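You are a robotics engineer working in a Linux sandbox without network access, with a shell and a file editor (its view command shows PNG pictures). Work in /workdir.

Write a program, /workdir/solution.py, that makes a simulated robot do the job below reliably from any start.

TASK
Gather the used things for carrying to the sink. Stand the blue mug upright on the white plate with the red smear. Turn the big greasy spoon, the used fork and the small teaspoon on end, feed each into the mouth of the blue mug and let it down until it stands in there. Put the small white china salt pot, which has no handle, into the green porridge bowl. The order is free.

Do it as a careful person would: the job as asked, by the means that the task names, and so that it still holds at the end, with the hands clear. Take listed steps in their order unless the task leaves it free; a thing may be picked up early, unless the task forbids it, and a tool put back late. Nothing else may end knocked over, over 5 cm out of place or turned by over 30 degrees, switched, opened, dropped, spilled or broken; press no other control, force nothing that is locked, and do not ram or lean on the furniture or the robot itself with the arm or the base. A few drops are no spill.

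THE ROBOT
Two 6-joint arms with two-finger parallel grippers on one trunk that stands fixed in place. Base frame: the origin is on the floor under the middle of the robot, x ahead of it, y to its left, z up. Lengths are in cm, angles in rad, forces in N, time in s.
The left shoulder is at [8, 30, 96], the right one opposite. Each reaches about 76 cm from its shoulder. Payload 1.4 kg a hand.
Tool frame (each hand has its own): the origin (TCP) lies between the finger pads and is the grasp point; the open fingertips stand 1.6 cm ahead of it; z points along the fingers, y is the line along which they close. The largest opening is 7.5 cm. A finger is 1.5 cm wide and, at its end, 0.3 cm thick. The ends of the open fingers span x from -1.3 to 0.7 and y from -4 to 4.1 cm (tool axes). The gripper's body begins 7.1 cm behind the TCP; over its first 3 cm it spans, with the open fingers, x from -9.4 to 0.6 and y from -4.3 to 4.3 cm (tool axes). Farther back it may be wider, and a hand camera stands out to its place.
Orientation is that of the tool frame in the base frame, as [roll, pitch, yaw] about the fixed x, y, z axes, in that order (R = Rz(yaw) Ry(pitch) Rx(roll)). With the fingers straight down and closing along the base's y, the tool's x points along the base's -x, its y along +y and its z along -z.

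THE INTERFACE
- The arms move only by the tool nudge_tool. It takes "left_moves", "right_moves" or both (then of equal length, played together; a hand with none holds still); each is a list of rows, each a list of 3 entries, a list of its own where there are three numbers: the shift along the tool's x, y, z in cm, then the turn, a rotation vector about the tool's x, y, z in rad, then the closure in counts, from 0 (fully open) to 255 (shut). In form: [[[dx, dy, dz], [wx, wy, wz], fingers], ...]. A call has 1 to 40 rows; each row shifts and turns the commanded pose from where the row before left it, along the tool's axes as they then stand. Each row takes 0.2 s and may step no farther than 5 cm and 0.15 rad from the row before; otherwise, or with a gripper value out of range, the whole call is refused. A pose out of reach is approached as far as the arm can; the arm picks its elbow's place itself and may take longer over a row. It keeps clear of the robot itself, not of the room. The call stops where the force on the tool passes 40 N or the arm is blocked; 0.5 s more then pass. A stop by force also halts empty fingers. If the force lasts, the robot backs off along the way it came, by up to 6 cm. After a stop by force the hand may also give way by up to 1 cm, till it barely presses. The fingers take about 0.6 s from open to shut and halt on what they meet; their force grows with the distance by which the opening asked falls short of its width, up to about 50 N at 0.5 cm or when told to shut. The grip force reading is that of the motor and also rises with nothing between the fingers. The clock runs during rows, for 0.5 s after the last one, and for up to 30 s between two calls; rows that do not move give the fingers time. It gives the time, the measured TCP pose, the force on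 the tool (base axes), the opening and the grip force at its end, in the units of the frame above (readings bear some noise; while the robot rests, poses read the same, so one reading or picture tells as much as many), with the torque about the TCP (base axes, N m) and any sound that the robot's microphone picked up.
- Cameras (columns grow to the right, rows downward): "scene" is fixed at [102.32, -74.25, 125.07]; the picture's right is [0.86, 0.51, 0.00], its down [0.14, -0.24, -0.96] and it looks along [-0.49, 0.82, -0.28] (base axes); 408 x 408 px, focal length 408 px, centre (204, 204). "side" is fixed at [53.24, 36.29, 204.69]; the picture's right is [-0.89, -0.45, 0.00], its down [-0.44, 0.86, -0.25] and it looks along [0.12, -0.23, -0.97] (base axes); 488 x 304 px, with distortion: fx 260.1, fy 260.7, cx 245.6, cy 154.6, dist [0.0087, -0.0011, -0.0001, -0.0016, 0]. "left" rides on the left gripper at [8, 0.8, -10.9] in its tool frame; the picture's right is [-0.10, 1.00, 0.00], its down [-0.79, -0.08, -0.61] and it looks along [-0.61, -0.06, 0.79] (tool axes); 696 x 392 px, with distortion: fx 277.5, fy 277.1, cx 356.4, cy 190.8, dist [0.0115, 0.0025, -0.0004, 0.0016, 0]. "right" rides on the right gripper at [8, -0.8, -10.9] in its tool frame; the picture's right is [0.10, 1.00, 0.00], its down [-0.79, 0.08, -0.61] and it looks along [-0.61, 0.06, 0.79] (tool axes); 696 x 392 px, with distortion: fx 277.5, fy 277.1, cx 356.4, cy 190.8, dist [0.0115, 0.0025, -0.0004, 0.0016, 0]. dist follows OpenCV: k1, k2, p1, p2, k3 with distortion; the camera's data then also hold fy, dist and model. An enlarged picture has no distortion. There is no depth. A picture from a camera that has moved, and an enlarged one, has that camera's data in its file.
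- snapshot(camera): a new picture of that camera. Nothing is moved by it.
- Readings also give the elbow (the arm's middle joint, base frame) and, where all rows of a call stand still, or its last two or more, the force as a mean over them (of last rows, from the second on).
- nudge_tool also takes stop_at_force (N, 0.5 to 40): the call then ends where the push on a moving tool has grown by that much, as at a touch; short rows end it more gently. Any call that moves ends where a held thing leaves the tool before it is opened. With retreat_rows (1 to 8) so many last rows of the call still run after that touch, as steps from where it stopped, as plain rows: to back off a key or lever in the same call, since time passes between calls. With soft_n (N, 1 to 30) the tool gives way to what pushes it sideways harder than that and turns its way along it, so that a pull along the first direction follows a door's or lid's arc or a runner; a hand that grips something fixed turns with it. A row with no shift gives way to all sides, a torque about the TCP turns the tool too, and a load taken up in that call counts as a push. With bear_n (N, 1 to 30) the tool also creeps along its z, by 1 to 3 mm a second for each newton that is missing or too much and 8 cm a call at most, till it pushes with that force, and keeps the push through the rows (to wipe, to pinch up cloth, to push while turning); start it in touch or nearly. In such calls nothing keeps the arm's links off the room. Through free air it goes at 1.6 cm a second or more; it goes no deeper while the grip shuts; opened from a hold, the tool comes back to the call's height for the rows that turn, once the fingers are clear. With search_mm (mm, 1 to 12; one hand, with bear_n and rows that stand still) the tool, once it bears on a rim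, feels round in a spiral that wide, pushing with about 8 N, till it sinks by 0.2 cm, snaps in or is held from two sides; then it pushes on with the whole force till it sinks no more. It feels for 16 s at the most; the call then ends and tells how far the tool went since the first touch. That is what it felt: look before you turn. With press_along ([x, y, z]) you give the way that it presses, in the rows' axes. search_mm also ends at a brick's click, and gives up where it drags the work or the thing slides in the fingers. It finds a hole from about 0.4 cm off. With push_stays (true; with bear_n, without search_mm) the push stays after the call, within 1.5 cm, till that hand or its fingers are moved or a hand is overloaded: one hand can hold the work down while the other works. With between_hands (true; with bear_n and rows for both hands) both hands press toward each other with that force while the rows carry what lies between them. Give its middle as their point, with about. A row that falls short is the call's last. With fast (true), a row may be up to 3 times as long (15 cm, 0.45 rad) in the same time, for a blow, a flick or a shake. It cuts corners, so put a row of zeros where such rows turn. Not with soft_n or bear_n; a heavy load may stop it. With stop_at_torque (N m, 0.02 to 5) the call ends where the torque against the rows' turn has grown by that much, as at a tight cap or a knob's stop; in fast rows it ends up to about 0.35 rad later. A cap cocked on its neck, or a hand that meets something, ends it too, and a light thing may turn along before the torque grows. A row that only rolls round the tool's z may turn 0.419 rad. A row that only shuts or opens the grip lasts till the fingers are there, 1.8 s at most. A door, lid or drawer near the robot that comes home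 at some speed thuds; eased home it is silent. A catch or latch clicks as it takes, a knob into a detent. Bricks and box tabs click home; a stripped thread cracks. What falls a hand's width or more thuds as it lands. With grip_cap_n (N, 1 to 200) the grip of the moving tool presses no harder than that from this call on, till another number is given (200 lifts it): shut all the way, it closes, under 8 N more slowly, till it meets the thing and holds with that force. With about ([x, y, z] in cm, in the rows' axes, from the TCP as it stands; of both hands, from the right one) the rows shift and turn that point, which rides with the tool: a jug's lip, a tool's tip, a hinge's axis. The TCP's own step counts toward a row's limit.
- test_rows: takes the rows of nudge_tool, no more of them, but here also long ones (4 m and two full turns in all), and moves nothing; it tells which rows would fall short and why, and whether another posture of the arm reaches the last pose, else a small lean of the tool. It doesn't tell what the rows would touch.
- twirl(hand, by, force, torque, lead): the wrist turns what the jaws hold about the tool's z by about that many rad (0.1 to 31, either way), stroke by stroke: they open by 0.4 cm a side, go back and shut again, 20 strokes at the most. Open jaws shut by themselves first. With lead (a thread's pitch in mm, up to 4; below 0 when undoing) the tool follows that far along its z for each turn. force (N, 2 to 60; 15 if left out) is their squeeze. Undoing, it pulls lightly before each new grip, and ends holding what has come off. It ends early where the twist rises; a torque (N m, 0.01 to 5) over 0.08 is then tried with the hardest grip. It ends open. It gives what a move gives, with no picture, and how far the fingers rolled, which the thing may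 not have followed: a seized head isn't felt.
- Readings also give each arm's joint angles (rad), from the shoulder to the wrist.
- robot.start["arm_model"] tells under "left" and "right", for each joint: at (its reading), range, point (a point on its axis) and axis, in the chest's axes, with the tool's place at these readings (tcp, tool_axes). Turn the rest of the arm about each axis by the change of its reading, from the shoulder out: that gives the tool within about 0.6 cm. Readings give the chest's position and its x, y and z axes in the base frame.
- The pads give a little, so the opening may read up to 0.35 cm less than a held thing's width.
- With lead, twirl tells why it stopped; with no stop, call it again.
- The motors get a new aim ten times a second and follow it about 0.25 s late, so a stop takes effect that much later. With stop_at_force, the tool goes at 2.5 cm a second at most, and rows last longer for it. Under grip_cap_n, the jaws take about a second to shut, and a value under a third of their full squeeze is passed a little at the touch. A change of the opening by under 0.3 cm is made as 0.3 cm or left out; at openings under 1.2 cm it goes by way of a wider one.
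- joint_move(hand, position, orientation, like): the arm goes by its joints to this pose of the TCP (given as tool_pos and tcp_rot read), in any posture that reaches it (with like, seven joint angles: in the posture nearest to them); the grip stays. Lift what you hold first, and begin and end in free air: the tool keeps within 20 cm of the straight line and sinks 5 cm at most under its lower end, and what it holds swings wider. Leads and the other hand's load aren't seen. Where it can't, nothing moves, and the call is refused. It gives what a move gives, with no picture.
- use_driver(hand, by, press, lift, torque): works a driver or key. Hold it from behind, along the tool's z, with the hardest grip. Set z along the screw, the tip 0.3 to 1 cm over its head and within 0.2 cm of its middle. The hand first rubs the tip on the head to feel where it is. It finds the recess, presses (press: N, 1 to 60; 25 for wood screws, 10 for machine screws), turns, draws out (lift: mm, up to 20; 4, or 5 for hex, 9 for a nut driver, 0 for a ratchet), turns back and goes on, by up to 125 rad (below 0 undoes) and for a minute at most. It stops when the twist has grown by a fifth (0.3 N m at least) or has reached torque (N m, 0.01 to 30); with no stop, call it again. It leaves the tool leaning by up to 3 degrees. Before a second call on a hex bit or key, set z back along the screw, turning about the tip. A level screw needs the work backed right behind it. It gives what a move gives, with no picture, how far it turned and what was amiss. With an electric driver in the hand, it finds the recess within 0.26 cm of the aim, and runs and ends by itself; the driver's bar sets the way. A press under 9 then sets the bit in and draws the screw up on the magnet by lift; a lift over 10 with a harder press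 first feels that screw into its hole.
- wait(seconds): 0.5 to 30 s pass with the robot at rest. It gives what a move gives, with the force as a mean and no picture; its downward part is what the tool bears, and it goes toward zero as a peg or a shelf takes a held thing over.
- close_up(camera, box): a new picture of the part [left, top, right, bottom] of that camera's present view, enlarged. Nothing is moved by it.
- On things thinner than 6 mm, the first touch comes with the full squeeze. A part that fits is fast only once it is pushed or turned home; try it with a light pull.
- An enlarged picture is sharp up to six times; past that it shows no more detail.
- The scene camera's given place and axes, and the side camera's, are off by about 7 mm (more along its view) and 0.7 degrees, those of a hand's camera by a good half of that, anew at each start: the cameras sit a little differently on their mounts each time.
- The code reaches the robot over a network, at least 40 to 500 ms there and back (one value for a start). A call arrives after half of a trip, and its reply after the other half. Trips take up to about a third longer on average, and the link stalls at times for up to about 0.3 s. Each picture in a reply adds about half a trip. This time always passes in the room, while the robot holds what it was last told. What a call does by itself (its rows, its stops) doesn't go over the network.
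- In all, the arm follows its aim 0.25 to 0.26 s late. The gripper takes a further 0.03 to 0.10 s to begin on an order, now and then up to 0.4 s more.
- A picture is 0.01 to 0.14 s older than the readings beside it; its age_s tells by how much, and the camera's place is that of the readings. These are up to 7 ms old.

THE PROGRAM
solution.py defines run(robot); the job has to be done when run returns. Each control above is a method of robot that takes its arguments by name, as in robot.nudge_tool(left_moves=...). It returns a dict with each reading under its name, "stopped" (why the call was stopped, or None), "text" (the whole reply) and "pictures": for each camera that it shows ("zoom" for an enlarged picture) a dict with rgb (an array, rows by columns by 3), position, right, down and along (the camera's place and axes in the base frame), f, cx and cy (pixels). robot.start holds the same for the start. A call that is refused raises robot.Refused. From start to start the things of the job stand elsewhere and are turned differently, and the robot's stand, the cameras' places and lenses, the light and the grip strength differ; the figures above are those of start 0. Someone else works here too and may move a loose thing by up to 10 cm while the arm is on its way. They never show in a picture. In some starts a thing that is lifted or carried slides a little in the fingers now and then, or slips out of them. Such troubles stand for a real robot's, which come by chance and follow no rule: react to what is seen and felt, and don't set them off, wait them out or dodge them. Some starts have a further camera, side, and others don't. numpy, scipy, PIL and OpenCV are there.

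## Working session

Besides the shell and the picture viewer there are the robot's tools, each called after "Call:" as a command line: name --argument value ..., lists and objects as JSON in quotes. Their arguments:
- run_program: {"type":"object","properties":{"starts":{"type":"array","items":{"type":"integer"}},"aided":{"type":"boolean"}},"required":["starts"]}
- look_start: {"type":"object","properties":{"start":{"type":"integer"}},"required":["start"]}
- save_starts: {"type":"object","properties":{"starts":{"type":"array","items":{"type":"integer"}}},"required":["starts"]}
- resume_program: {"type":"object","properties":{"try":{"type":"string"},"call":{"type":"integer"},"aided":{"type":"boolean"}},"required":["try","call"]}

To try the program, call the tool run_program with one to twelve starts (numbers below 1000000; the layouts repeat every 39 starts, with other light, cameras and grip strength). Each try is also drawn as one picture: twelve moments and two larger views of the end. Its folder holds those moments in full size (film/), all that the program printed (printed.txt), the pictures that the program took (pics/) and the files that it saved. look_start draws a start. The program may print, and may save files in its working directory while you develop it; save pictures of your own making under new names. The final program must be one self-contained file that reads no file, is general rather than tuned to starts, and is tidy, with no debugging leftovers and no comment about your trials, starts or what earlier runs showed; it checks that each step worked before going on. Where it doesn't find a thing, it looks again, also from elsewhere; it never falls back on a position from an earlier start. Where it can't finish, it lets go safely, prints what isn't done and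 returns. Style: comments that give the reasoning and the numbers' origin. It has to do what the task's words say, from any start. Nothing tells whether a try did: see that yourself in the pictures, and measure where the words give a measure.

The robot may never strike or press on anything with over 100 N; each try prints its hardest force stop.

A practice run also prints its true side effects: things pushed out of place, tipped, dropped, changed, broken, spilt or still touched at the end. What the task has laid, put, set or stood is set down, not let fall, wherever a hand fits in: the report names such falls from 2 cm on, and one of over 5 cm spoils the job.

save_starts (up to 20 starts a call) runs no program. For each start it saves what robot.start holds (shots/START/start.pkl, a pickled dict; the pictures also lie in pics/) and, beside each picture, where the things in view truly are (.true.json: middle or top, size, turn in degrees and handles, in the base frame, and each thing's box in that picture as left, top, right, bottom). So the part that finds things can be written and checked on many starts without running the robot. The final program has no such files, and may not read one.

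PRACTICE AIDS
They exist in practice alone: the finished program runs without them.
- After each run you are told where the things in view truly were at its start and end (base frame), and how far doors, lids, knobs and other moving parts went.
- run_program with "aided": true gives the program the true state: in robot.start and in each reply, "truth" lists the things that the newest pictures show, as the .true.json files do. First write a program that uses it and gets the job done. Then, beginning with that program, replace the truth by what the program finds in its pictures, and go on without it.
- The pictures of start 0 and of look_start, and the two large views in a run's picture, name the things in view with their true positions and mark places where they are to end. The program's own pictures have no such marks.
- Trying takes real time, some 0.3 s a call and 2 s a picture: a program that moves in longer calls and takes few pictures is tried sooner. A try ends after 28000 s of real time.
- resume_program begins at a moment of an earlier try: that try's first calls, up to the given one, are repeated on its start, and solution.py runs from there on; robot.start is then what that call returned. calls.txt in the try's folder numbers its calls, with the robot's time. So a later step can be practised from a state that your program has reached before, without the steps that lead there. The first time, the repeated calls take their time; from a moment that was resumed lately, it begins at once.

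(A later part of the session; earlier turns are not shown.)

Call:
resume_program --try "017_start42" --call 130 --aided true

```text
start 42: the program ran to its end; ended at 322 s after 15 calls; force stops 0; side effects: none; picture: runs/019_start42/film.png
truly, at the start (base frame, cm): used mug middle [79.9, -17.4, 94.7], turned -17.0 degrees; used side plate middle [57.0, 15.0, 91.0], turned -90.0 degrees; greasy spoon middle [46.0, -6.0, 90.9], turned 162.0 degrees; mug dirty top [78.2, -16.9, 90.7], turned -17.0 degrees; teaspoon middle [46.6, -19.6, 90.7], turned -129.0 degrees; used fork middle [52.8, 34.7, 91.1], turned 170.0 degrees; china salt pot middle [45.2, 56.4, 93.7], turned 28.0 degrees; porridge bowl middle [73.1, 45.5, 93.4], turned 76.0 degrees; top drawer middle [62.5, -26.6, 77.4], slid to 0.0 (shut 0.0, open 42.0); dish brush middle [67.2, -40.0, 92.0], turned -86.0 degrees; second drawer middle [62.4, -26.6, 60.9], slid to 0.0 (shut 0.0, open 42.0); right crockery cupboard door middle [42.7, 21.5, 49.0], turned to 0.0 degrees (shut 0.0, open 90.0); mug of coffee middle [74.0, 26.5, 94.7], turned -120.0 degrees
truly, at the end (base frame, cm): used mug middle [83.5, -16.3, 94.7], turned -71.0 degrees; used side plate middle [57.0, 15.0, 91.0], turned -90.0 degrees; greasy spoon middle [46.0, -6.0, 90.9], turned 162.0 degrees; mug dirty top [82.9, -14.6, 90.7], turned -71.0 degrees; teaspoon middle [46.6, -19.6, 90.7], turned -129.0 degrees; used fork middle [52.8, 34.7, 91.1], turned 170.0 degrees; china salt pot middle [72.8, 45.5, 94.5], turned -50.0 degrees; porridge bowl middle [73.1, 45.5, 93.4], turned 76.0 degrees; tomato middle [89.4, -5.2, 92.6]; top drawer middle [62.5, -26.6, 77.4], slid to 0.0 (shut 0.0, open 42.0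); furred glass middle [94.0, -28.0, 94.6], turned -90.0 degrees; dish brush middle [67.2, -40.0, 92.0], turned -86.0 degrees; kettle switch middle [88.3, 8.3, 93.8], turned to 0.0 degrees (shut 0.0, open 14.0); water jug middle [103.0, -14.0, 100.5], turned -70.0 degrees; sink stopper middle [98.5, -38.5, 91.3], turned -90.0 degrees; kettle middle [98.0, 10.7, 101.4], turned -90.0 degrees
truly, parts that move: top drawer slides from 0 (shut) to 420 (open) mm: 0 at the start, 0 to 0 on the way, 0 at the end; second drawer slides from 0 (shut) to 420 (open) mm: 0 at the start, 0 to 0 on the way, 0 at the end; right crockery cupboard door turns from 0 (shut) to 90 (open) degrees: 0 at the start, 0 to 0 on the way, 0 at the end; kettle switch turns from 0 (shut) to 14 (open) degrees: 0 at the start, 0 to 0 on the way, 0 at the end
start [ 78.3  -15.76  98.7 ] gap 7.49 gf 0.9 ([81.8, -16.8, 94.7], -69.0, 0) None
close [ 78.33 -15.73  98.75] gap 7.17 gf 5.2 ([81.9, -16.7, 94.8], -70.0, 1) None
advance [ 78.87 -15.6   98.87] gap 7.49 gf 1.2 ([82.1, -16.7, 94.9], -69.0, 3) None
close [ 78.81 -15.48  98.81] gap 6.93 gf 4.2 ([82.8, -16.5, 94.8], -68.0, 1) None
advance [ 79.26 -15.43  98.26] gap 7.49 gf 0.1 ([82.7, -16.5, 94.7], -68.0, 0) None
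close [ 79.26 -15.43  98.27] gap 7.31 gf 7.4 ([82.8, -16.4, 94.8], -69.0, 0) None
advance [ 79.65 -15.37  98.45] gap 7.28 gf 4.5 ([83.0, -16.4, 94.9], -69.0, 3) None
close [ 79.66 -15.35  98.46] gap 7.28 gf 4.6 ([83.0, -16.4, 94.9], -69.0, 3) None
advance [ 79.66 -15.35  98.46] gap 7.28 gf 4.8 ([83.0, -16.4, 94.9], -69.0, 3) None
close [ 79.66 -15.35  98.45] gap 7.28 gf 3.9 ([83.0, -16.4, 94.9], -69.0, 3) None
advance [ 79.66 -15.35  98.45] gap 7.28 gf 4.5 ([83.0, -16.4, 94.9], -69.0, 3) None
firm [ 79.78 -15.21  99.09] gap 4.13 gf 2.4 ([84.3, -16.0, 95.3], -71.0, 16) stopped in row 1 (right hand): the held thing left the tool; the commanded pose is now the measured one
pull [ 77.36 -15.7   97.89] gap 0.0 gf 0.0 ([83.5, -16.3, 94.8], -71.0, 0) None
pull [ 75.1  -16.01  98.22] gap 0.0 gf 0.2 ([83.5, -16.3, 94.7], -71.0, 0) None
pull [ 72.9  -16.51  98.48] gap 0.0 gf 0.2 ([83.5, -16.3, 94.7], -71.0, 0) None
pull [ 70.44 -16.89  98.8 ] gap 0.0 gf 0.1 ([83.5, -16.3, 94.7], -71.0, 0) None
```

```bash
cd /workdir; wc -l parts/*.py; cat dev/build.sh; cat parts/10_geometry.py parts/20_arm.py
```

```text
   157 parts/10_geometry.py
   268 parts/20_arm.py
   348 parts/30_view.py
   330 parts/40_things.py
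    91 parts/50_plan.py
   401 parts/60_world.py
   143 parts/70_holds.py
   172 parts/80_job.py
   249 parts/90_run.py
  2159 total
#!/bin/bash
# build.sh [experiment file]: joins the parts; with an experiment, adds the recorder and it
cd /workdir
cat parts/*.py > dev/sol.py
if [ -n "$1" ]; then cat parts/*.py dev/wrap.py dev/$1 > solution.py; else cp dev/sol.py solution.py; fi
"""Gathers the used things: mug onto the plate, cutlery into the mug, salt pot into the bowl.

Lengths are in cm, angles in rad, forces in N. The sizes of the hand and of the things were
measured in enlarged pictures.
"""
import cv2
import numpy as np
from scipy import fft, ndimage
from scipy.optimize import least_squares
from scipy.sparse.csgraph import dijkstra
from scipy.spatial import ConvexHull
from scipy.spatial.distance import cdist
from scipy.spatial.transform import Rotation

COUNTER = 90.0  # Height of the worktop. Touch, not this figure, ends each way down.
UP = np.array([0.0, 0.0, 1.0])
RANDOM = np.random.default_rng(1)


class Setback(Exception):
    """A step did not work out; looking again and trying anew may cure it."""


# --------------------------------------------------------------------------------------------
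# Geometry. Poses and points may carry leading axes, so that many are handled at once.
# --------------------------------------------------------------------------------------------

def rot(axis, angle):
    """Rotation matrices about the x (0), y (1) or z (2) axis."""
    angle = np.asarray(angle, float)
    j, k = (axis + 1) % 3, (axis + 2) % 3
    R = np.zeros(angle.shape + (3, 3))
    R[..., axis, axis] = 1
    R[..., j, j] = R[..., k, k] = np.cos(angle)
    R[..., k, j], R[..., j, k] = np.sin(angle), -np.sin(angle)
    return R


def vec(*parts):
    return np.stack(np.broadcast_arrays(*parts), -1).astype(float)


def norm(v):
    return np.sqrt((v * v).sum(-1))


def bearing(v):
    return np.arctan2(v[..., 1], v[..., 0])


def wrap(angle):
    return (angle + np.pi) % (2 * np.pi) - np.pi


def span(share, low, high):
    return low + share * (high - low)


def circle(radius, z=0.0, count=36):
    angle = np.linspace(0, 2 * np.pi, count + 1)
    return vec(radius * np.cos(angle), radius * np.sin(angle), z)


def grid(*axes):
    """All combinations of the given values, one array for each axis."""
    return [a.ravel() for a in np.meshgrid(*axes, indexing="ij")]


def subdivide(line, step):
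    """Evenly spaced points along a polyline."""
    line = np.asarray(line, float)
    run = np.r_[0, np.cumsum(norm(np.diff(line, axis=0)))]
    at = np.linspace(0, run[-1], int(run[-1] / step) + 2)
    return vec(*[np.interp(at, run, column) for column in line.T])


def segments(*lines):
    """The pieces of some polylines, as pairs of points."""
    return np.concatenate([np.stack([line[:-1], line[1:]], 1) for line in lines])


class Pose:
    def __init__(self, p=(0, 0, 0), R=np.eye(3)):
        p, R = np.asarray(p, float), np.asarray(R, float)
        shape = np.broadcast_shapes(p.shape[:-1], R.shape[:-2])
        self.p, self.R = np.broadcast_to(p, shape + (3,)), np.broadcast_to(R, shape + (3, 3))

    @staticmethod
    def of(v):
        """From a shift and a rotation vector."""
        return Pose(v[..., :3], Rotation.from_rotvec(v[..., 3:]).as_matrix())

    def __mul__(self, other):
        return Pose(self.p + (self.R @ other.p[..., None])[..., 0], self.R @ other.R)

    def __call__(self, points):
        return points @ np.swapaxes(self.R, -1, -2) + self.p[..., None, :]

    def __getitem__(self, index):
        return Pose(self.p[index], self.R[index])

    def inv(self):
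        back = np.swapaxes(self.R, -1, -2)
        return Pose(-(back @ self.p[..., None])[..., 0], back)

    def shifted(self, by):
        return Pose(self.p + by, self.R)

    def turn(self):
        return Rotation.from_matrix(np.array(self.R)).as_rotvec()

    def towards(self, goal, share):
        """Poses on the straight way to another one."""
        share = np.asarray(share)[..., None]
        turn = Rotation.from_rotvec(share * (self.inv() * goal).turn()).as_matrix()
        return Pose(self.p + share * (goal.p - self.p), self.R @ turn)

    @property
    def yaw(self):
        return bearing(self.R[..., 0])

    @property
    def tilt(self):
        return np.arccos(np.clip(self.R[..., 2, 2], -1, 1))

    @property
    def toppled(self):
        return self.tilt > 0.8


def standing(xy, z=COUNTER, yaw=0.0):
    xy = np.asarray(xy)
    return Pose(vec(xy[..., 0], xy[..., 1], z), rot(2, yaw))


def pointing(yaw, tilt):
    """Tool axes with level jaws, the fingers raised from straight down toward a bearing."""
    return rot(2, yaw) @ rot(1, np.pi - np.asarray(tilt))


def placed(R, point, at):
    """The poses with the given axes that bring a point of a body to some places."""
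    return Pose(at - (R @ np.asarray(point, float)[..., None])[..., 0], R)


def carry_balls(pose, balls):
    """Balls are rows of x, y, z, radius. They stand in for bodies in tests of clearance."""
    centres = pose(balls[:, :3])
    radii = np.broadcast_to(balls[:, 3:], centres.shape[:-1] + (1,))
    return np.concatenate([centres, radii], -1)


def ball_distance(points, balls):
    flat = points.reshape(-1, 3)
    batches = np.array_split(flat, len(flat) // 1000 + 1)  # All at once would take too much memory.
    nearest = [(cdist(batch, balls[:, :3]) - balls[:, 3]).min(1) for batch in batches]
    return np.concatenate(nearest).reshape(points.shape[:-1])


# --------------------------------------------------------------------------------------------
# The arms
# --------------------------------------------------------------------------------------------

# Link sizes and joint ranges are those of robot.start["arm_model"], without its idle joint.
SHOULDER_OUT, UPPER_ARM, FOREARM, WRIST, FOREARM_BEND = 2.0, 26.4, 25.23, 7.4, 0.24
WRIST_TO_TCP = np.array([4.4, 0.0, 16.63])
JOINT_LOW = np.array([-2.58, -1.535, 0.035, -1.535, 0.035, -2.059])
JOINT_HIGH = np.array([3.01, 2.059, 3.054, 1.535, 3.106, 2.059])
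# Friction leaves each joint up to half a degree behind its command. About half of that is
# added in the direction of travel; all of it would make small corrections overshoot.
FRICTION_LAG = np.radians([0.08, 0.3, 0.22, 0.25, 0.2, 0.15])
FULL_GAP = 7.5

# One finger (y counts from its pad) and the rest of the hand, as balls in the tool frame.
FINGER_TIP = np.array([[0.2, 0.15, 1.35, 0.3], [-0.8, 0.15, 1.35, 0.3], [0.2, 0.4, -0.3, 0.5],
                       [-1.9, 0.4, -0.3, 0.5], [0.2, 0.8, -2.2, 0.8], [-3.0, 0.7, -2.2, 0.8]])
FINGER_ROOT = np.array([[x, 1.3, -5.0, 1.4] for x in (-0.1, -3.0, -5.9, -8.7)])
HAND_BODY = np.array([[x, y, -7.9, 1.7] for x in (-0.9, -4.4, -8.2) for y in (-3.0, 0.0, 3.0)]
                     + [[-4.4, 0, z, 3.3] for z in (-11, -15, -19)]
                     + [[x, 0, -12.0, 0.9] for x in (1.5, 4.0, 6.0)]
                     + [[8.9, y, -11.8, 1.6] for y in (-1.0, 1.0)])
TIP_COUNT, LINK_COUNT = 2 * len(FINGER_TIP), 10


def hand_balls(gap):
    """The hand at an opening; the first TIP_COUNT balls are the ends of the fingers."""
    return np.vstack([(part + [0, gap / 2, 0, 0]) * [1, side, 1, 1]
                      for part in (FINGER_TIP, FINGER_ROOT) for side in (1, -1)] + [HAND_BODY])


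def picture_pose(picture):
    axes = np.stack([picture["right"], picture["down"], picture["along"]], 1)
    return Pose(picture["position"], Rotation.from_matrix(axes).as_matrix())


class Link:
    """The robot's controls, and its latest readings."""

    def __init__(self, robot):
        self.robot, self.readings = robot, robot.start

    def call(self, control, **arguments):
        try:
            reply = getattr(self.robot, control)(**arguments)
        except self.robot.Refused as refusal:
            raise Setback(f"{control} was refused: {refusal}")
        if "t" in reply:
            self.readings = reply
        return reply


class Arm:
    """Kinematics and motion of one arm.

    "Read" poses are those that the motors report. The hand is truly up to several degrees off
    them, mostly by constant amounts; fk and ik allow for that once `error` has been fitted.
    """

    # Expected size of the errors: joint zeros, then shift and turn of the hand and of the base.
    ERROR_SIZE = np.r_[np.radians([0.4, 0.8, 1, 2.2, 1.8, 1.8]), 0.12, 0.1, 0.2, np.radians([0.5] * 3),
                       0.7, 0.4, 0.4, np.radians([0.5, 1, 0.1])]

    def __init__(self, link, name):
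        self.link, self.name = link, name
        start = link.readings
        model = start["arm_model"][name]
        self.sign = np.sign(model["axis"][0][2])  # The two arms mirror each other.
        self.base = np.add(start["chest position"], model["point"][0][:2] + model["point"][1][2:])
        self.given_mount = self.read_pose.inv() * picture_pose(start["pictures"][name])
        self.mount = self.given_mount
        self.set_error(np.zeros(18))
        self.heading = np.zeros(6)  # The way each joint last moved.
        self.closure = 0
        self.load = self.hold = self.grasp = None  # The thing in the jaws, how, and its pose there.
        self.taken_from = None  # The pose that the load had before.
        self.overview = View(self, start["pictures"][name])

    def set_error(self, error):
        self.error, self.twist = error, Pose.of(error[6:12])
        self.stand = Pose(self.base) * Pose.of(error[12:]) * Pose(-self.base)

    def reading(self, what):
        return self.link.readings[f"{self.name}_{what}"]

    @property
    def read_pose(self):
        turn = Rotation.from_euler("xyz", self.reading("tcp_rot"))
        return Pose(self.reading("tool_pos"), turn.as_matrix())

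    @property
    def joints(self):
        return self.read_ik(self.read_pose)[0]

    @property
    def pose(self):
        return self.fk(self.joints)

    @property
    def gap(self):
        return self.reading("finger_gap")

    def chain(self, q):
        """Shoulder, elbow, the wrist's pitch joint and its centre, and the axes before the roll."""
        yaw = self.sign * q[..., 0]
        out = vec(np.cos(yaw), np.sin(yaw), 0)
        pitch = q[..., 1:4].sum(-1)
        points = [self.base + SHOULDER_OUT * out]
        for length, angle in ((UPPER_ARM, q[..., 1]),
                              (FOREARM, q[..., 1] + q[..., 2] - FOREARM_BEND), (WRIST, pitch)):
            angle = np.asarray(angle)[..., None]
            points.append(points[-1] + length * (np.sin(angle) * out + np.cos(angle) * UP))
        return points, rot(2, yaw) @ rot(1, pitch) @ rot(0, self.sign * (q[..., 4] - np.pi / 2))

    def read_fk(self, q):
        points, R = self.chain(q)
        R = R @ rot(2, self.sign * q[..., 5])
        return Pose(points[-1] + R @ WRIST_TO_TCP, R)

    def read_ik(self, pose, offset=0.0):
        """Joint angles, and their least distance from a limit (below 0: out of reach)."""
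        wrist = pose.p - pose.R @ WRIST_TO_TCP - self.base
        yaw = bearing(wrist)
        R = rot(2, -yaw) @ pose.R
        pitch = wrap(np.arctan2(R[..., 0, 2], R[..., 2, 2]) - 2) + 2
        out = norm(wrist[..., :2]) - SHOULDER_OUT - WRIST * np.sin(pitch)
        up = wrist[..., 2] - WRIST * np.cos(pitch)
        cosine = (out ** 2 + up ** 2 - UPPER_ARM ** 2 - FOREARM ** 2) / (2 * UPPER_ARM * FOREARM)
        bend = np.arccos(np.clip(cosine, -1, 1))
        shoulder = np.arctan2(out, up) - np.arctan2(FOREARM * np.sin(bend),
                                                    UPPER_ARM + FOREARM * np.cos(bend))
        elbow = bend + FOREARM_BEND
        q = vec(self.sign * yaw, shoulder, elbow, pitch - shoulder - elbow,
                np.pi / 2 - self.sign * np.arcsin(np.clip(R[..., 1, 2], -1, 1)),
                self.sign * np.arctan2(R[..., 1, 0], R[..., 1, 1])) - offset
        # At full stretch the arm wanders, so its last 0.4 cm are left alone; 1 cm counts like 0.06 rad.
        return q, np.minimum(np.minimum(q - JOINT_LOW, JOINT_HIGH - q).min(-1), 0.75 * (0.97 - cosine))

    def fk(self, q):
        return self.stand * self.read_fk(q + self.error[:6]) * self.twist

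    def ik(self, pose):
        return self.read_ik(self.stand.inv() * pose * self.twist.inv(), self.error[:6])

    def ik_leaning(self, poses):
        """Like ik, for a row of poses. Where one is just out of reach, the tool leans as little as it must."""
        leans, plane = np.linspace(-0.2, 0.2, 41), rot(2, bearing(poses.p - self.base))[:, None]
        q, margin = self.ik(Pose(poses.p[:, None], plane @ rot(1, leans) @ plane.swapaxes(-1, -2) @ poses.R[:, None]))
        best = np.arange(len(q)), (np.minimum(margin, 0.02) - 0.1 * np.abs(leans)).argmax(1)
        return q[best], margin[best]

    def camera_pose(self, given):
        return self.fk(self.read_ik(given * self.given_mount.inv())[0]) * self.mount

    def preview(self):
        """A view with the camera's present place, to work out what it would show."""
        self.overview.given = self.read_pose * self.given_mount
        self.overview.locate()
        return self.overview

    def balls(self, q, gap):
        """The hand, then LINK_COUNT balls for wrist and forearm, the last three for the upper arm."""
        (shoulder, elbow, pitch, centre), R = self.chain(q + self.error[:6])
        # The forearm is cranked: it leaves the elbow's housing 6 cm off the joint's axis.
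        crank = elbow - 6 * (rot(2, self.sign * q[..., 0]) @ rot(1, q[..., 1] + q[..., 2]))[..., 0]
        links = [centre - 6.5 * R[..., 0], pitch, elbow]
        links += [crank + share * (pitch - crank) for share in (0.1, 0.33, 0.56, 0.78)]
        links += [shoulder + share * (elbow - shoulder) for share in (0.25, 0.5, 0.75)]
        links = self.stand(np.stack(links, -2))
        links = np.concatenate([links, np.full(links.shape[:-1] + (1,), 4.5)], -1)
        return np.concatenate([carry_balls(self.fk(q), hand_balls(gap)), links], -2)

    def send(self, rows, **options):
        reply = self.link.call("nudge_tool", **{f"{self.name}_moves": rows}, **options)
        if reply["stopped"]:
            self.heading = np.zeros(6)
            raise Setback(f"the {self.name} arm was stopped: {reply['stopped']}")

    def follow(self, path, speed=3.5, **options):
        """Goes along a path of joint angles, at `speed` cm a row, easing in and out."""
        path = subdivide(np.vstack([self.joints, path]), 0.01)
        poses = self.read_fk(path)
        steps = poses[:-1].inv() * poses[1:]
        # A turn counts by a lever of 26 cm: 3.5 cm a row then keep it under the 0.15 rad allowed.
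        effort = np.r_[0, np.cumsum(np.maximum(norm(steps.p), 26 * norm(steps.turn())))] / speed
        calls = int(effort[-1] / 35) + 1
        for call in range(calls):
            count = int(np.ceil(effort[-1] / calls))
            count += 2 if count > 2 else 0
            pace = np.minimum(np.minimum(np.arange(count), np.arange(count)[::-1]) + 1, 3)
            at = effort[-1] * (call + np.cumsum(pace) / max(pace.sum(), 1)) / calls
            last = self.joints
            commands = [last + FRICTION_LAG * self.heading]
            for q in vec(*[np.interp(at, effort, column) for column in path.T]):
                self.heading = np.clip(self.heading + (q - last) / 0.0015, -1, 1)
                commands.append(q + FRICTION_LAG * self.heading)
                last = q
            poses = self.read_fk(np.array(commands + commands[-1:]))
            steps = poses[:-1].inv() * poses[1:]
            turns = steps.turn()
            turns *= np.minimum(1, 0.149 / np.maximum(norm(turns), 1e-9))[:, None]
            self.send([[p.tolist(), w.tolist(), self.closure] for p, w in zip(steps.p, turns)],
                      **options)

    def glide(self, goal, speed=1.5, **options):
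        """Moves the tool along a straight line."""
        q, margin = self.ik_leaning(self.pose.towards(goal, np.linspace(0.05, 1, 20)))
        if margin.min() < -0.04:
            raise Setback(f"the {self.name} arm cannot reach along its way")
        self.follow(q, speed, **options)

    def settle(self, goal, within=0.2):
        """Corrects what friction and sag leave, till the readings show the hand at its goal."""
        q = self.ik_leaning(goal[None])[0][0]
        for _ in range(7):
            off = self.pose.inv() * self.fk(q)
            if norm(off.p) < within and norm(off.turn()) < 0.1 * within:
                break
            # A joint that is nearly there is left alone, or it would only jump to the other side.
            self.follow(np.where(np.abs(q - self.joints) > 0.0015, q, self.joints), 1.0)

    def move(self, goal, within=0.2):
        self.glide(goal, 1.0)
        self.settle(goal, within)

    def still(self, gap):
        self.closure = int(np.clip(round(255 * (1 - gap / FULL_GAP)), 0, 255))
        return [[0, 0, 0], [0, 0, 0], self.closure]

    def open_to(self, gap):
        self.send([self.still(gap), self.still(gap)])

    def grips(self):
        return self.hold.widths[0] < self.gap < self.hold.widths[1]

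    def let_go(self):
        """Opens the jaws, and backs out the way they came."""
        hold = self.hold
        self.open_to(hold.opening)
        self.hold = None
        self.glide(self.pose.shifted(hold.way_out(self.pose, self.pose * self.grasp)), 1.0)

    def touch_down(self, force, distance, then=()):
        """Sinks till it bears on something some way below, then moves the jaws to the given gaps."""
        rows = [[[0, 0, 0], [0, 0, 0], self.closure]] * int(4 + distance / 0.3)  # 1.6 cm/s in free air.
        self.send(rows + [self.still(gap) for gap in then], bear_n=force,
                  press_along=(-UP @ self.pose.R).tolist())
        self.heading = np.zeros(6)


class FixedCamera:
    ERROR_SIZE = np.r_[0.5, 0.5, 0.9, np.radians([0.5] * 3)]  # As given for their mounts.

    def __init__(self, name, picture):
        self.name, self.error = name, np.zeros(6)
        self.overview = View(self, picture)

    def set_error(self, error):
        self.error = error

    def camera_pose(self, given):
        return given * Pose.of(self.error)

    def preview(self):
        self.overview.locate()
        return self.overview
```

```bash
cd /workdir; cat parts/70_holds.py
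```

```text
# --------------------------------------------------------------------------------------------
# Ways to hold the things
#
# `tools` maps points of the unit cube to tool poses and their costs; `heading` is the way the
# hand comes, as a bearing in the thing's frame. The jaws come at `opening`, and have the thing
# if they halt within `widths`. `slack` is how far it may have shifted and turned in them, in
# the tool's axes.
# --------------------------------------------------------------------------------------------

class Hold:
    @staticmethod
    def seats(thing, grasp, gap):
        """The frame in which the thing may have slipped, and the likely ways for it to sit."""
        return Pose(), [grasp]

    @classmethod
    def spare(cls, tools, distance):
        """The room between the open hand and whatever a function gives the distance from."""
        balls = carry_balls(tools, hand_balls(cls.opening))
        return (distance(balls[..., :3]) - balls[..., 3]).min(-1)


class RimHold(Hold):
    """The mug is wider than the jaws open, so they pinch its wall, to the left or the right."""

    opening, widths, lift = 3.2, (0.15, 1.9), 3.8
    slack = [0.8, 0.5, 0.8, 0.15, 0.2, 0.15]

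    @staticmethod
    def tools(thing, pose, heading, ground, u):
        yaw, tilt, side = heading + span(u[:, 0], -1.3, 1.3), span(u[:, 1], 0.3, 1.22), np.sign(u[:, 2] - 0.5)
        # The flat inner pad spans a chord of 3.9 cm. The flatter the hand, the less deep it dips.
        front, slope = 1.9 - 1.45 * tilt, np.tan(tilt + 0.095)
        depth = np.minimum(2.3, (3.9 - front) / slope)
        corner = vec((depth * slope - front) / 2, 3.4 * side, thing.height - depth)
        tools = pose * Pose(R=rot(2, yaw)) * placed(pointing(0, tilt), [0.47, 0, 1.57], corner)
        from_handle = np.abs(wrap(yaw + side * np.pi / 2))
        return tools, (np.maximum(tilt - 0.6, 0) / 0.5) ** 2 + barrier((from_handle - 0.7) / 0.15)

    @staticmethod
    def way_out(tools, poses):
        return 4.0 * poses.R[..., 2]


class EarHold(Hold):
    """A pinch on the mug's handle: enough to draw a far mug nearer."""

    opening, widths, lift = 3.2, (0.4, 2.7), 0.5

    @classmethod
    def tools(cls, thing, pose, heading, ground, u):
        k = (u[:, 0] * 5.99).astype(int) + 1  # The handle's upper half.
        R = pointing(heading + span(u[:, 1], -0.9, 0.9), span(u[:, 2], 0.6, 1.55))
        tools = placed(R @ rot(2, span(u[:, 3], -1.6, 1.6)), [-0.3, 0, 0.5], thing.bar[k])
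        askew = (tools.R[..., 1] * (thing.bar[k + 1] - thing.bar[k - 1])).sum(-1) / 2
        return pose * tools, (askew / 0.3) ** 2 + barrier(cls.spare(tools, thing.distance) / 0.3)

    @staticmethod
    def way_out(tools, poses):
        return -4.0 * tools.R[..., 2]


class FlankHold(EarHold):
    """For a far mug with its handle turned away. The open fingertips meet its wall 1 cm short
    of its middle. They go 0.4 cm farther, to be sure of that: nearer, they would squeeze it out."""

    opening, widths, lift = FULL_GAP, (5.3, 7.7), 1.2

    @classmethod
    def tools(cls, thing, pose, heading, ground, u):
        tools = placed(pointing(0, span(u[:, 1], 0.9, 1.4)), [-0.2, 0, 1.68], vec(-0.6, 0, span(u[:, 2], 5, 8.4)))
        tools = Pose(R=rot(2, heading + span(u[:, 0], -0.6, 0.6))) * tools
        spare = cls.spare(tools, lambda points: ball_distance(points, thing.balls[-len(thing.bar):]))
        return pose * tools, 3 * u[:, 2] ** 2 + barrier(spare / 0.5)


class BellyHold(Hold):
    """The pot just fits between the jaws, with 0.2 cm a side to spare at its belly.

    The lower they take it, the farther it can slide before it is lost; the higher, the flatter
    the hand can lie, and the farther it reaches. It is too round for a turn to show or matter.
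    """

    opening, widths, lift = FULL_GAP, (4.8, 7.35), 3.0
    slack = [1.0, 0.3, 1.0, 0.02, 0.1, 0.02]

    @staticmethod
    def tools(thing, pose, heading, ground, u):
        yaw, tilt, height = heading + span(u[:, 0], -1.3, 1.3), span(u[:, 1], 0, 1.4), span(u[:, 2], 4.9, 6.8)
        R = pointing(0, tilt) @ rot(2, np.pi * (pose.toppled & (u[:, 3] > 0.5)))  # It may lie either way round.
        tools = pose * Pose(R=rot(2, yaw)) * placed(R, [-0.1, 0, 0.9], vec(0, 0, height))
        return tools, 1.5 * u[:, 2] ** 2 + 0.2 * tilt

    @staticmethod
    def way_out(tools, poses):
        return 2.0 * UP - 4.0 * tools.R[..., 2]


class HandleHold(Hold):
    """Cutlery is taken across its handle, with the fingertips down on what it lies on."""

    opening, widths, lift = 2.8, (0.04, 1.8), 4.0
    slack = [1.6, 0.3, 0.6, 0.15, 0.3, 0.06]
    TIPS = np.array([[x, y, z] for x, z in ((0.47, 1.57), (-0.2, 1.68), (-0.9, 1.23)) for y in (-1.5, 1.5)])

    @classmethod
    def tools(cls, thing, pose, heading, ground, u):
        point = pose(thing.point(span(u[:, :1], -0.75, 0.1) * thing.size))[:, 0]
        pitch, roll = span(u[:, 1], -0.9, 0.9), span(u[:, 2], -0.5, 0.5)
        R = rot(2, pose.yaw) @ rot(0, roll) @ pointing(np.pi * (u[:, 3] > 0.5), pitch)
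        floor = ground(point[:, None] + R[:, None, :, 1] * [[-1.8], [0], [1.8]]).max(-1)
        # The handle comes to lie between the pads, as far above their ends as above the floor.
        height, lowest = point[:, 2] - floor, (R[:, 2] @ cls.TIPS.T).min(-1)
        tools = placed(R, vec(-0.2, 0, (height + lowest + 0.2 * R[:, 2, 0]) / R[:, 2, 2]), point)
        # Jaws that lean sideways must still reach below the handle with the higher finger.
        bite = np.minimum(height, 1.7) - 1.5 * np.abs(np.sin(roll))
        cost = barrier(bite / 0.25) + (pitch / 0.9) ** 2 + np.maximum(height - 2.5, 0) ** 2
        # From a roll of about 0.3 rad on, they tip the handle over. And the head is too wide for them.
        head = thing.balls[thing.balls[:, 0] > 0.35 * thing.size][::3]
        cost += (roll / 0.22) ** 2 + barrier(cls.spare(pose.inv() * tools, lambda at: ball_distance(at, head)) / 0.3)
        # Over the plate the plan stops short, and touch does the rest.
        return tools.shifted(np.outer(floor > COUNTER, 0.9 * UP)), cost + 0.7 * (floor > COUNTER)

    @staticmethod
    def way_out(tools, poses):
        return 1.5 * UP - 3.0 * tools.R[..., 2]

    @staticmethod
    def seats(thing, grasp, gap):
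        """A gap as small as the handle's thickness means that it has tipped over, either way."""
        x = grasp.inv()(np.array([[-0.3, 0, 0.8]]))[0, 0]
        rise = (thing.point(x + 1) - thing.point(x - 1))[2] / 2
        grip = Pose(thing.point(x), rot(1, -np.arctan(rise)))
        held = grasp * grip
        frame = Pose(held.p * [1, 0, 1], rot(1, -np.arctan2(held.R[2, 0], held.R[0, 0])))
        if gap > thing.THICKNESS + 0.05:
            return frame, [grasp.shifted(frame.p - held.p)]
        return frame, [frame * Pose(R=rot(0, way * np.pi / 2)) * grip.inv() for way in (1, -1)]


HOLDS = {MUG: RimHold, POT: BellyHold, TEASPOON: HandleHold, FORK: HandleHold, SPOON: HandleHold}
```

```bash
cd /workdir; cat parts/80_job.py
```

```text
# --------------------------------------------------------------------------------------------
# Planning the grasps
# --------------------------------------------------------------------------------------------

WORKABLE = 9.0  # Plans that cost more than this have a joint or a clearance at its limit.


class Planner(Workplace):
    """A plan is a point of the unit cube. Its stops are the places that the hand passes:
    each has tool poses, an opening, and the thing's poses if that needs room too."""

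    def strain(self, arm, thing, cost, stops, home_stops=()):
        """Adds the cost of joints near their limits and of tight room to that of some plans.

        Room is costly to test, so that only the likelier plans are. Only at a thing's home may
        the hand go among the handles in the mug, where it slowly feels its way.
        """
        room, wary = self.room(arm, without=thing, partner_at=[PARKED]), len(stops) * (thing is not MUG)
        stops = [*stops, *home_stops]
        solved = [arm.ik(tools) for tools, _, _ in stops]
        cost = cost + barrier(np.min([margin for _, margin in solved], 0) / 0.04)
        likely = np.argsort(cost + 2 * RANDOM.random(len(cost)))[:250]
        hand, load = np.full((2, len(likely)), np.inf)
        for k, ((q, _), (_, gap, poses)) in enumerate(zip(solved, stops)):
            hand = np.minimum(hand, self.hand_room(arm, room, q[likely], gap, TIP_COUNT))
            if k < wary:
                hand = np.minimum(hand, self.sheaf_room(arm.balls(q[likely], gap)))
            if poses is not None:
                load = np.minimum(load, room.clearance(carry_balls(poses[likely], thing.balls), len(thing.balls)))
        total = cost + 1000
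        total[likely] = cost[likely] + barrier(hand / 0.5) + barrier(load / 0.4)
        return total

    def picking(self, arm, thing, hold, pose, u):
        """Tool poses for taking a thing up, their costs, and the stops on the way."""
        # The hand comes from the arm's side, or from above if the thing lies on its side.
        coming = np.where(np.asarray(pose.toppled)[..., None], -UP, pose.p - arm.base)
        tools, cost = hold.tools(thing, pose, bearing((coming[..., None, :] @ pose.R)[..., 0, :]), self.ground, u)
        if thing in VESSELS:  # Jaws that are not level would dig in beside a toppled thing.
            cost = cost + pose.toppled * (tools.R[:, 2, 1] / 0.2) ** 2
        ways = (0, hold.way_out(tools, pose), hold.lift * UP)
        return tools, cost, [(tools.shifted(way), hold.opening, None) for way in ways]

    @staticmethod
    def lowering(hold, grasps, goals, ways):
        """The stops on the way to some goals, and on the way out."""
        tools = goals * grasps.inv()
        stops = [(tools.shifted(way), hold.opening, None) for way in (0, hold.way_out(tools, goals))]
        return stops + [(tools.shifted(way), hold.widths[0] + 1, goals.shifted(way)) for way in ways]

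    def homing(self, thing, hold, grasps, u):
        """Poses for a thing in its home and 3 cm over its rim, their costs, and the stops on the way."""
        home = HOMES[thing]
        floor, rise = self.poses[home].p + home.floor * UP, (home.height - home.floor + 3) * UP
        off = vec(*span(u[:, :2], -1, 1).T, 0)
        if thing in VESSELS:
            # Leaning a little, or off the middle, brings a far home within reach. The bowl's
            # bottom is flat for 0.9 cm around the pot's foot, and then rises by one in two.
            room, slope, lean = (1.5, 0, 0.08) if thing is MUG else (2.5, 0.5, 0.26)
            leans, off = Pose.of(vec(0, 0, 0, *span(u[:, 2:4], -lean, lean).T, 0)), room * off
            raised = 0.8 * thing.radius * np.sin(leans.tilt) + slope * np.maximum(norm(off) - 0.9, 0)
            goals = (leans * standing([0, 0], 0, span(u[:, 4], -4, 4))).shifted(floor + off + vec(0, 0, raised))
            cost = (norm(off) / 1.6) ** 2 + (leans.tilt / lean) ** 2
            ways = [UP + share * (rise - UP + 0.8 * off) for share in (0, 0.4, 0.7, 1)]
        else:
            # Head down, or its weight would lever a long piece out over the rim. All lean away
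            # from the robot, and each stands nearer than the last, so that they nest.
            swerve, lean = span(u[:, 2], -1.0, 1.0), span(u[:, 3], 0.1, 0.45)
            away = rot(2, bearing(floor) + swerve)
            foot = off * [1.2, 1.5, 0] - [0.3 + 0.9 * len(self.in_mug), 0, 0]
            goals = placed(away @ rot(1, lean + np.pi / 2) @ rot(0, span(u[:, 4], -4, 4)),
                           thing.point(thing.size), floor + (away @ foot[..., None])[..., 0])
            cost = swerve ** 2 + ((lean - 0.25) / 0.25) ** 2 + 0.7 * off[:, 0] ** 2
            ways = [1.6 * UP, 4 * UP, 7.5 * UP, rise]
        return goals, goals.shifted(ways[-1]), cost, self.lowering(hold, grasps, goals, ways)

    def direct_cost(self, arm, thing, pose, u):
        """The cost of taking a thing up and straight to its home; a plan has nine numbers."""
        tools, pick_cost, pick_stops = self.picking(arm, thing, HOLDS[thing], pose, u[:, :4])
        home_cost, home_stops = self.homing(thing, HOLDS[thing], tools.inv() * pose, u[:, 4:])[2:]
        return self.strain(arm, thing, pick_cost + home_cost, pick_stops, home_stops)

    def plan_grasp(self, thing):
        """Arm and tool pose that lead straight home, or else any that take the thing up, or None."""
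        pose, hold, plans = self.poses[thing], HOLDS[thing], []
        for arm in self.arms:
            cost, u = optimise(lambda u: self.strain(arm, thing, *self.picking(arm, thing, hold, pose, u)[1:]), 4)
            if cost < WORKABLE:
                plans.append((cost + 6, arm, u))  # Putting down and taking anew is worth 6.
                cost, u = optimise(lambda u: self.direct_cost(arm, thing, pose, u), 9)
                plans += [(cost, arm, u[:4])] * bool(cost < WORKABLE)
        if not plans:
            return None
        _, arm, u = min(plans, key=lambda plan: plan[0])
        return arm, self.picking(arm, thing, hold, pose, u[None])[0][0]

    def plan_draw(self):
        """Arm, hold, tool pose and the slide that bring the mug within 66 cm, in easy reach."""
        pose = self.poses[MUG]

        def drawing(arm, hold, u):
            tools, cost, stops = self.picking(arm, MUG, hold, pose, u[:, :4])
            slides = rot(2, bearing(arm.base - pose.p) + span(u[:, 4], -1.2, 1.2))[..., 0] * span(u[:, 5:], 4, 14)
            cost = cost + np.maximum(norm((pose.p + slides - arm.base)[:, :2]) - 66, 0) / 2 + norm(slides) / 20
            ways = [-share * slides for share in (0, 0.25, 0.5, 0.75)]
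            stops += self.lowering(hold, tools.inv() * pose, pose.shifted(slides), ways)
            return self.strain(arm, MUG, cost, stops), tools, slides

        plans = [(*optimise(lambda u: drawing(arm, hold, u)[0], 6), arm, hold)
                 for arm in self.arms for hold in (EarHold, FlankHold)]
        cost, u, arm, hold = min(plans, key=lambda plan: plan[0])
        if cost > 1.5 * WORKABLE:
            raise Setback(f"no hand gets at the {MUG.name}")
        _, tools, slides = drawing(arm, hold, u[None])
        return arm, hold, tools[0], slides[0]

    def plan_slide(self, arm, thing, pose):
        """The shortest level move after which a thing can be lifted: it may lie under the plate's rim."""
        slides = vec(*grid(np.arange(-4, 4.1, 0.5), np.arange(-4, 4.1, 0.5)), 0)
        balls = carry_balls(pose.shifted(slides[:, None] + np.arange(1.3, 3.5, 0.5)[:, None] * UP), thing.balls)
        room = self.room(arm, near=100, partner_at=[PARKED])
        clearance = room.clearance(balls, len(thing.balls)).min(-1)
        reachable = arm.ik(arm.pose.shifted(slides))[1] > 0
        return slides[(norm(slides) + 10 * np.maximum(0.9 - clearance, 0) - 20 * reachable).argmin()]

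    def plan_homing(self, arm, guess=None):
        """Cost, plan, and the poses in and over its home, for a load as it is held."""

        def homing(u):
            goals, aboves, cost, stops = self.homing(arm.load, arm.hold, arm.grasp, u)
            return self.strain(arm, arm.load, cost, [], stops), goals, aboves

        cost, u = optimise(lambda u: homing(u)[0], 5, guess)
        _, goals, aboves = homing(u[None])
        return cost, u, goals[0], aboves[0]

    def plan_rest(self, arm):
        """A pose on bare worktop for a load, from which one of the hands can take it home."""
        thing, here = arm.load, (arm.pose * arm.grasp).p
        cells = np.ones(MAP.shape[:2], bool)
        cells[tuple(map_cell(self.stone).astype(int).T[::-1])] = False
        unknown = (ndimage.distance_transform_edt(cells) / MAP_SCALE).astype(np.float32)

        def resting(u, attitude, taker):
            rests = standing(here[:2] + span(u[:, :2], -30, 30), COUNTER, span(u[:, 2], -4, 4)) * attitude
            if not taker:  # Held askew, a thing may have to be put down askew.
                roll = np.pi if thing in CUTLERY else 0.3
                rests = rests * Pose(R=rot(1, span(u[:, 3], -0.3, 0.3)) @ rot(0, span(u[:, 4], -roll, roll)))
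            if not taker or attitude.toppled:
                rests = rests.shifted(vec(0, 0, COUNTER - rests(thing.hull)[..., 2].min(-1)))
            under = rests(thing.hull[::5])
            # Spots that were matched lie about 1.5 cm apart wherever the stone is bare.
            cost = np.maximum(sample(unknown, map_cell(under)) - 1.5, 0).mean(1) + rests.p[:, 2] - COUNTER
            cost += np.maximum(self.off_stone(under).max(1) + 2, 0) + norm(rests.p - here) / 60 + rests.tilt
            cost = self.strain(arm, thing, cost, self.lowering(arm.hold, arm.grasp, rests, (0, 4 * UP)))
            if taker:
                likely, unlikely = np.split(np.argsort(cost), [250])
                cost[likely] += self.direct_cost(taker, thing, rests[likely], u[likely, 3:])
                cost[unlikely] += 1000
            return cost, rests

        # What lay toppled may be put down as it lay, only turned to suit the hand better.
        attitudes = [Pose()] + [Pose(R=arm.taken_from.R)] * bool(arm.taken_from.toppled)
        for takers, size in ((self.arms, 12), ([None], 5)):
            plans = [(*optimise(lambda u: resting(u, attitude, taker)[0], size), attitude, taker)
                     for attitude in attitudes for taker in takers]
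            cost, u, attitude, taker = min(plans, key=lambda plan: plan[0])
            if cost < 2 * WORKABLE:
                return resting(u[None], attitude, taker)[1][0]
        raise Setback(f"there is no place to put the {thing.name} down")
```

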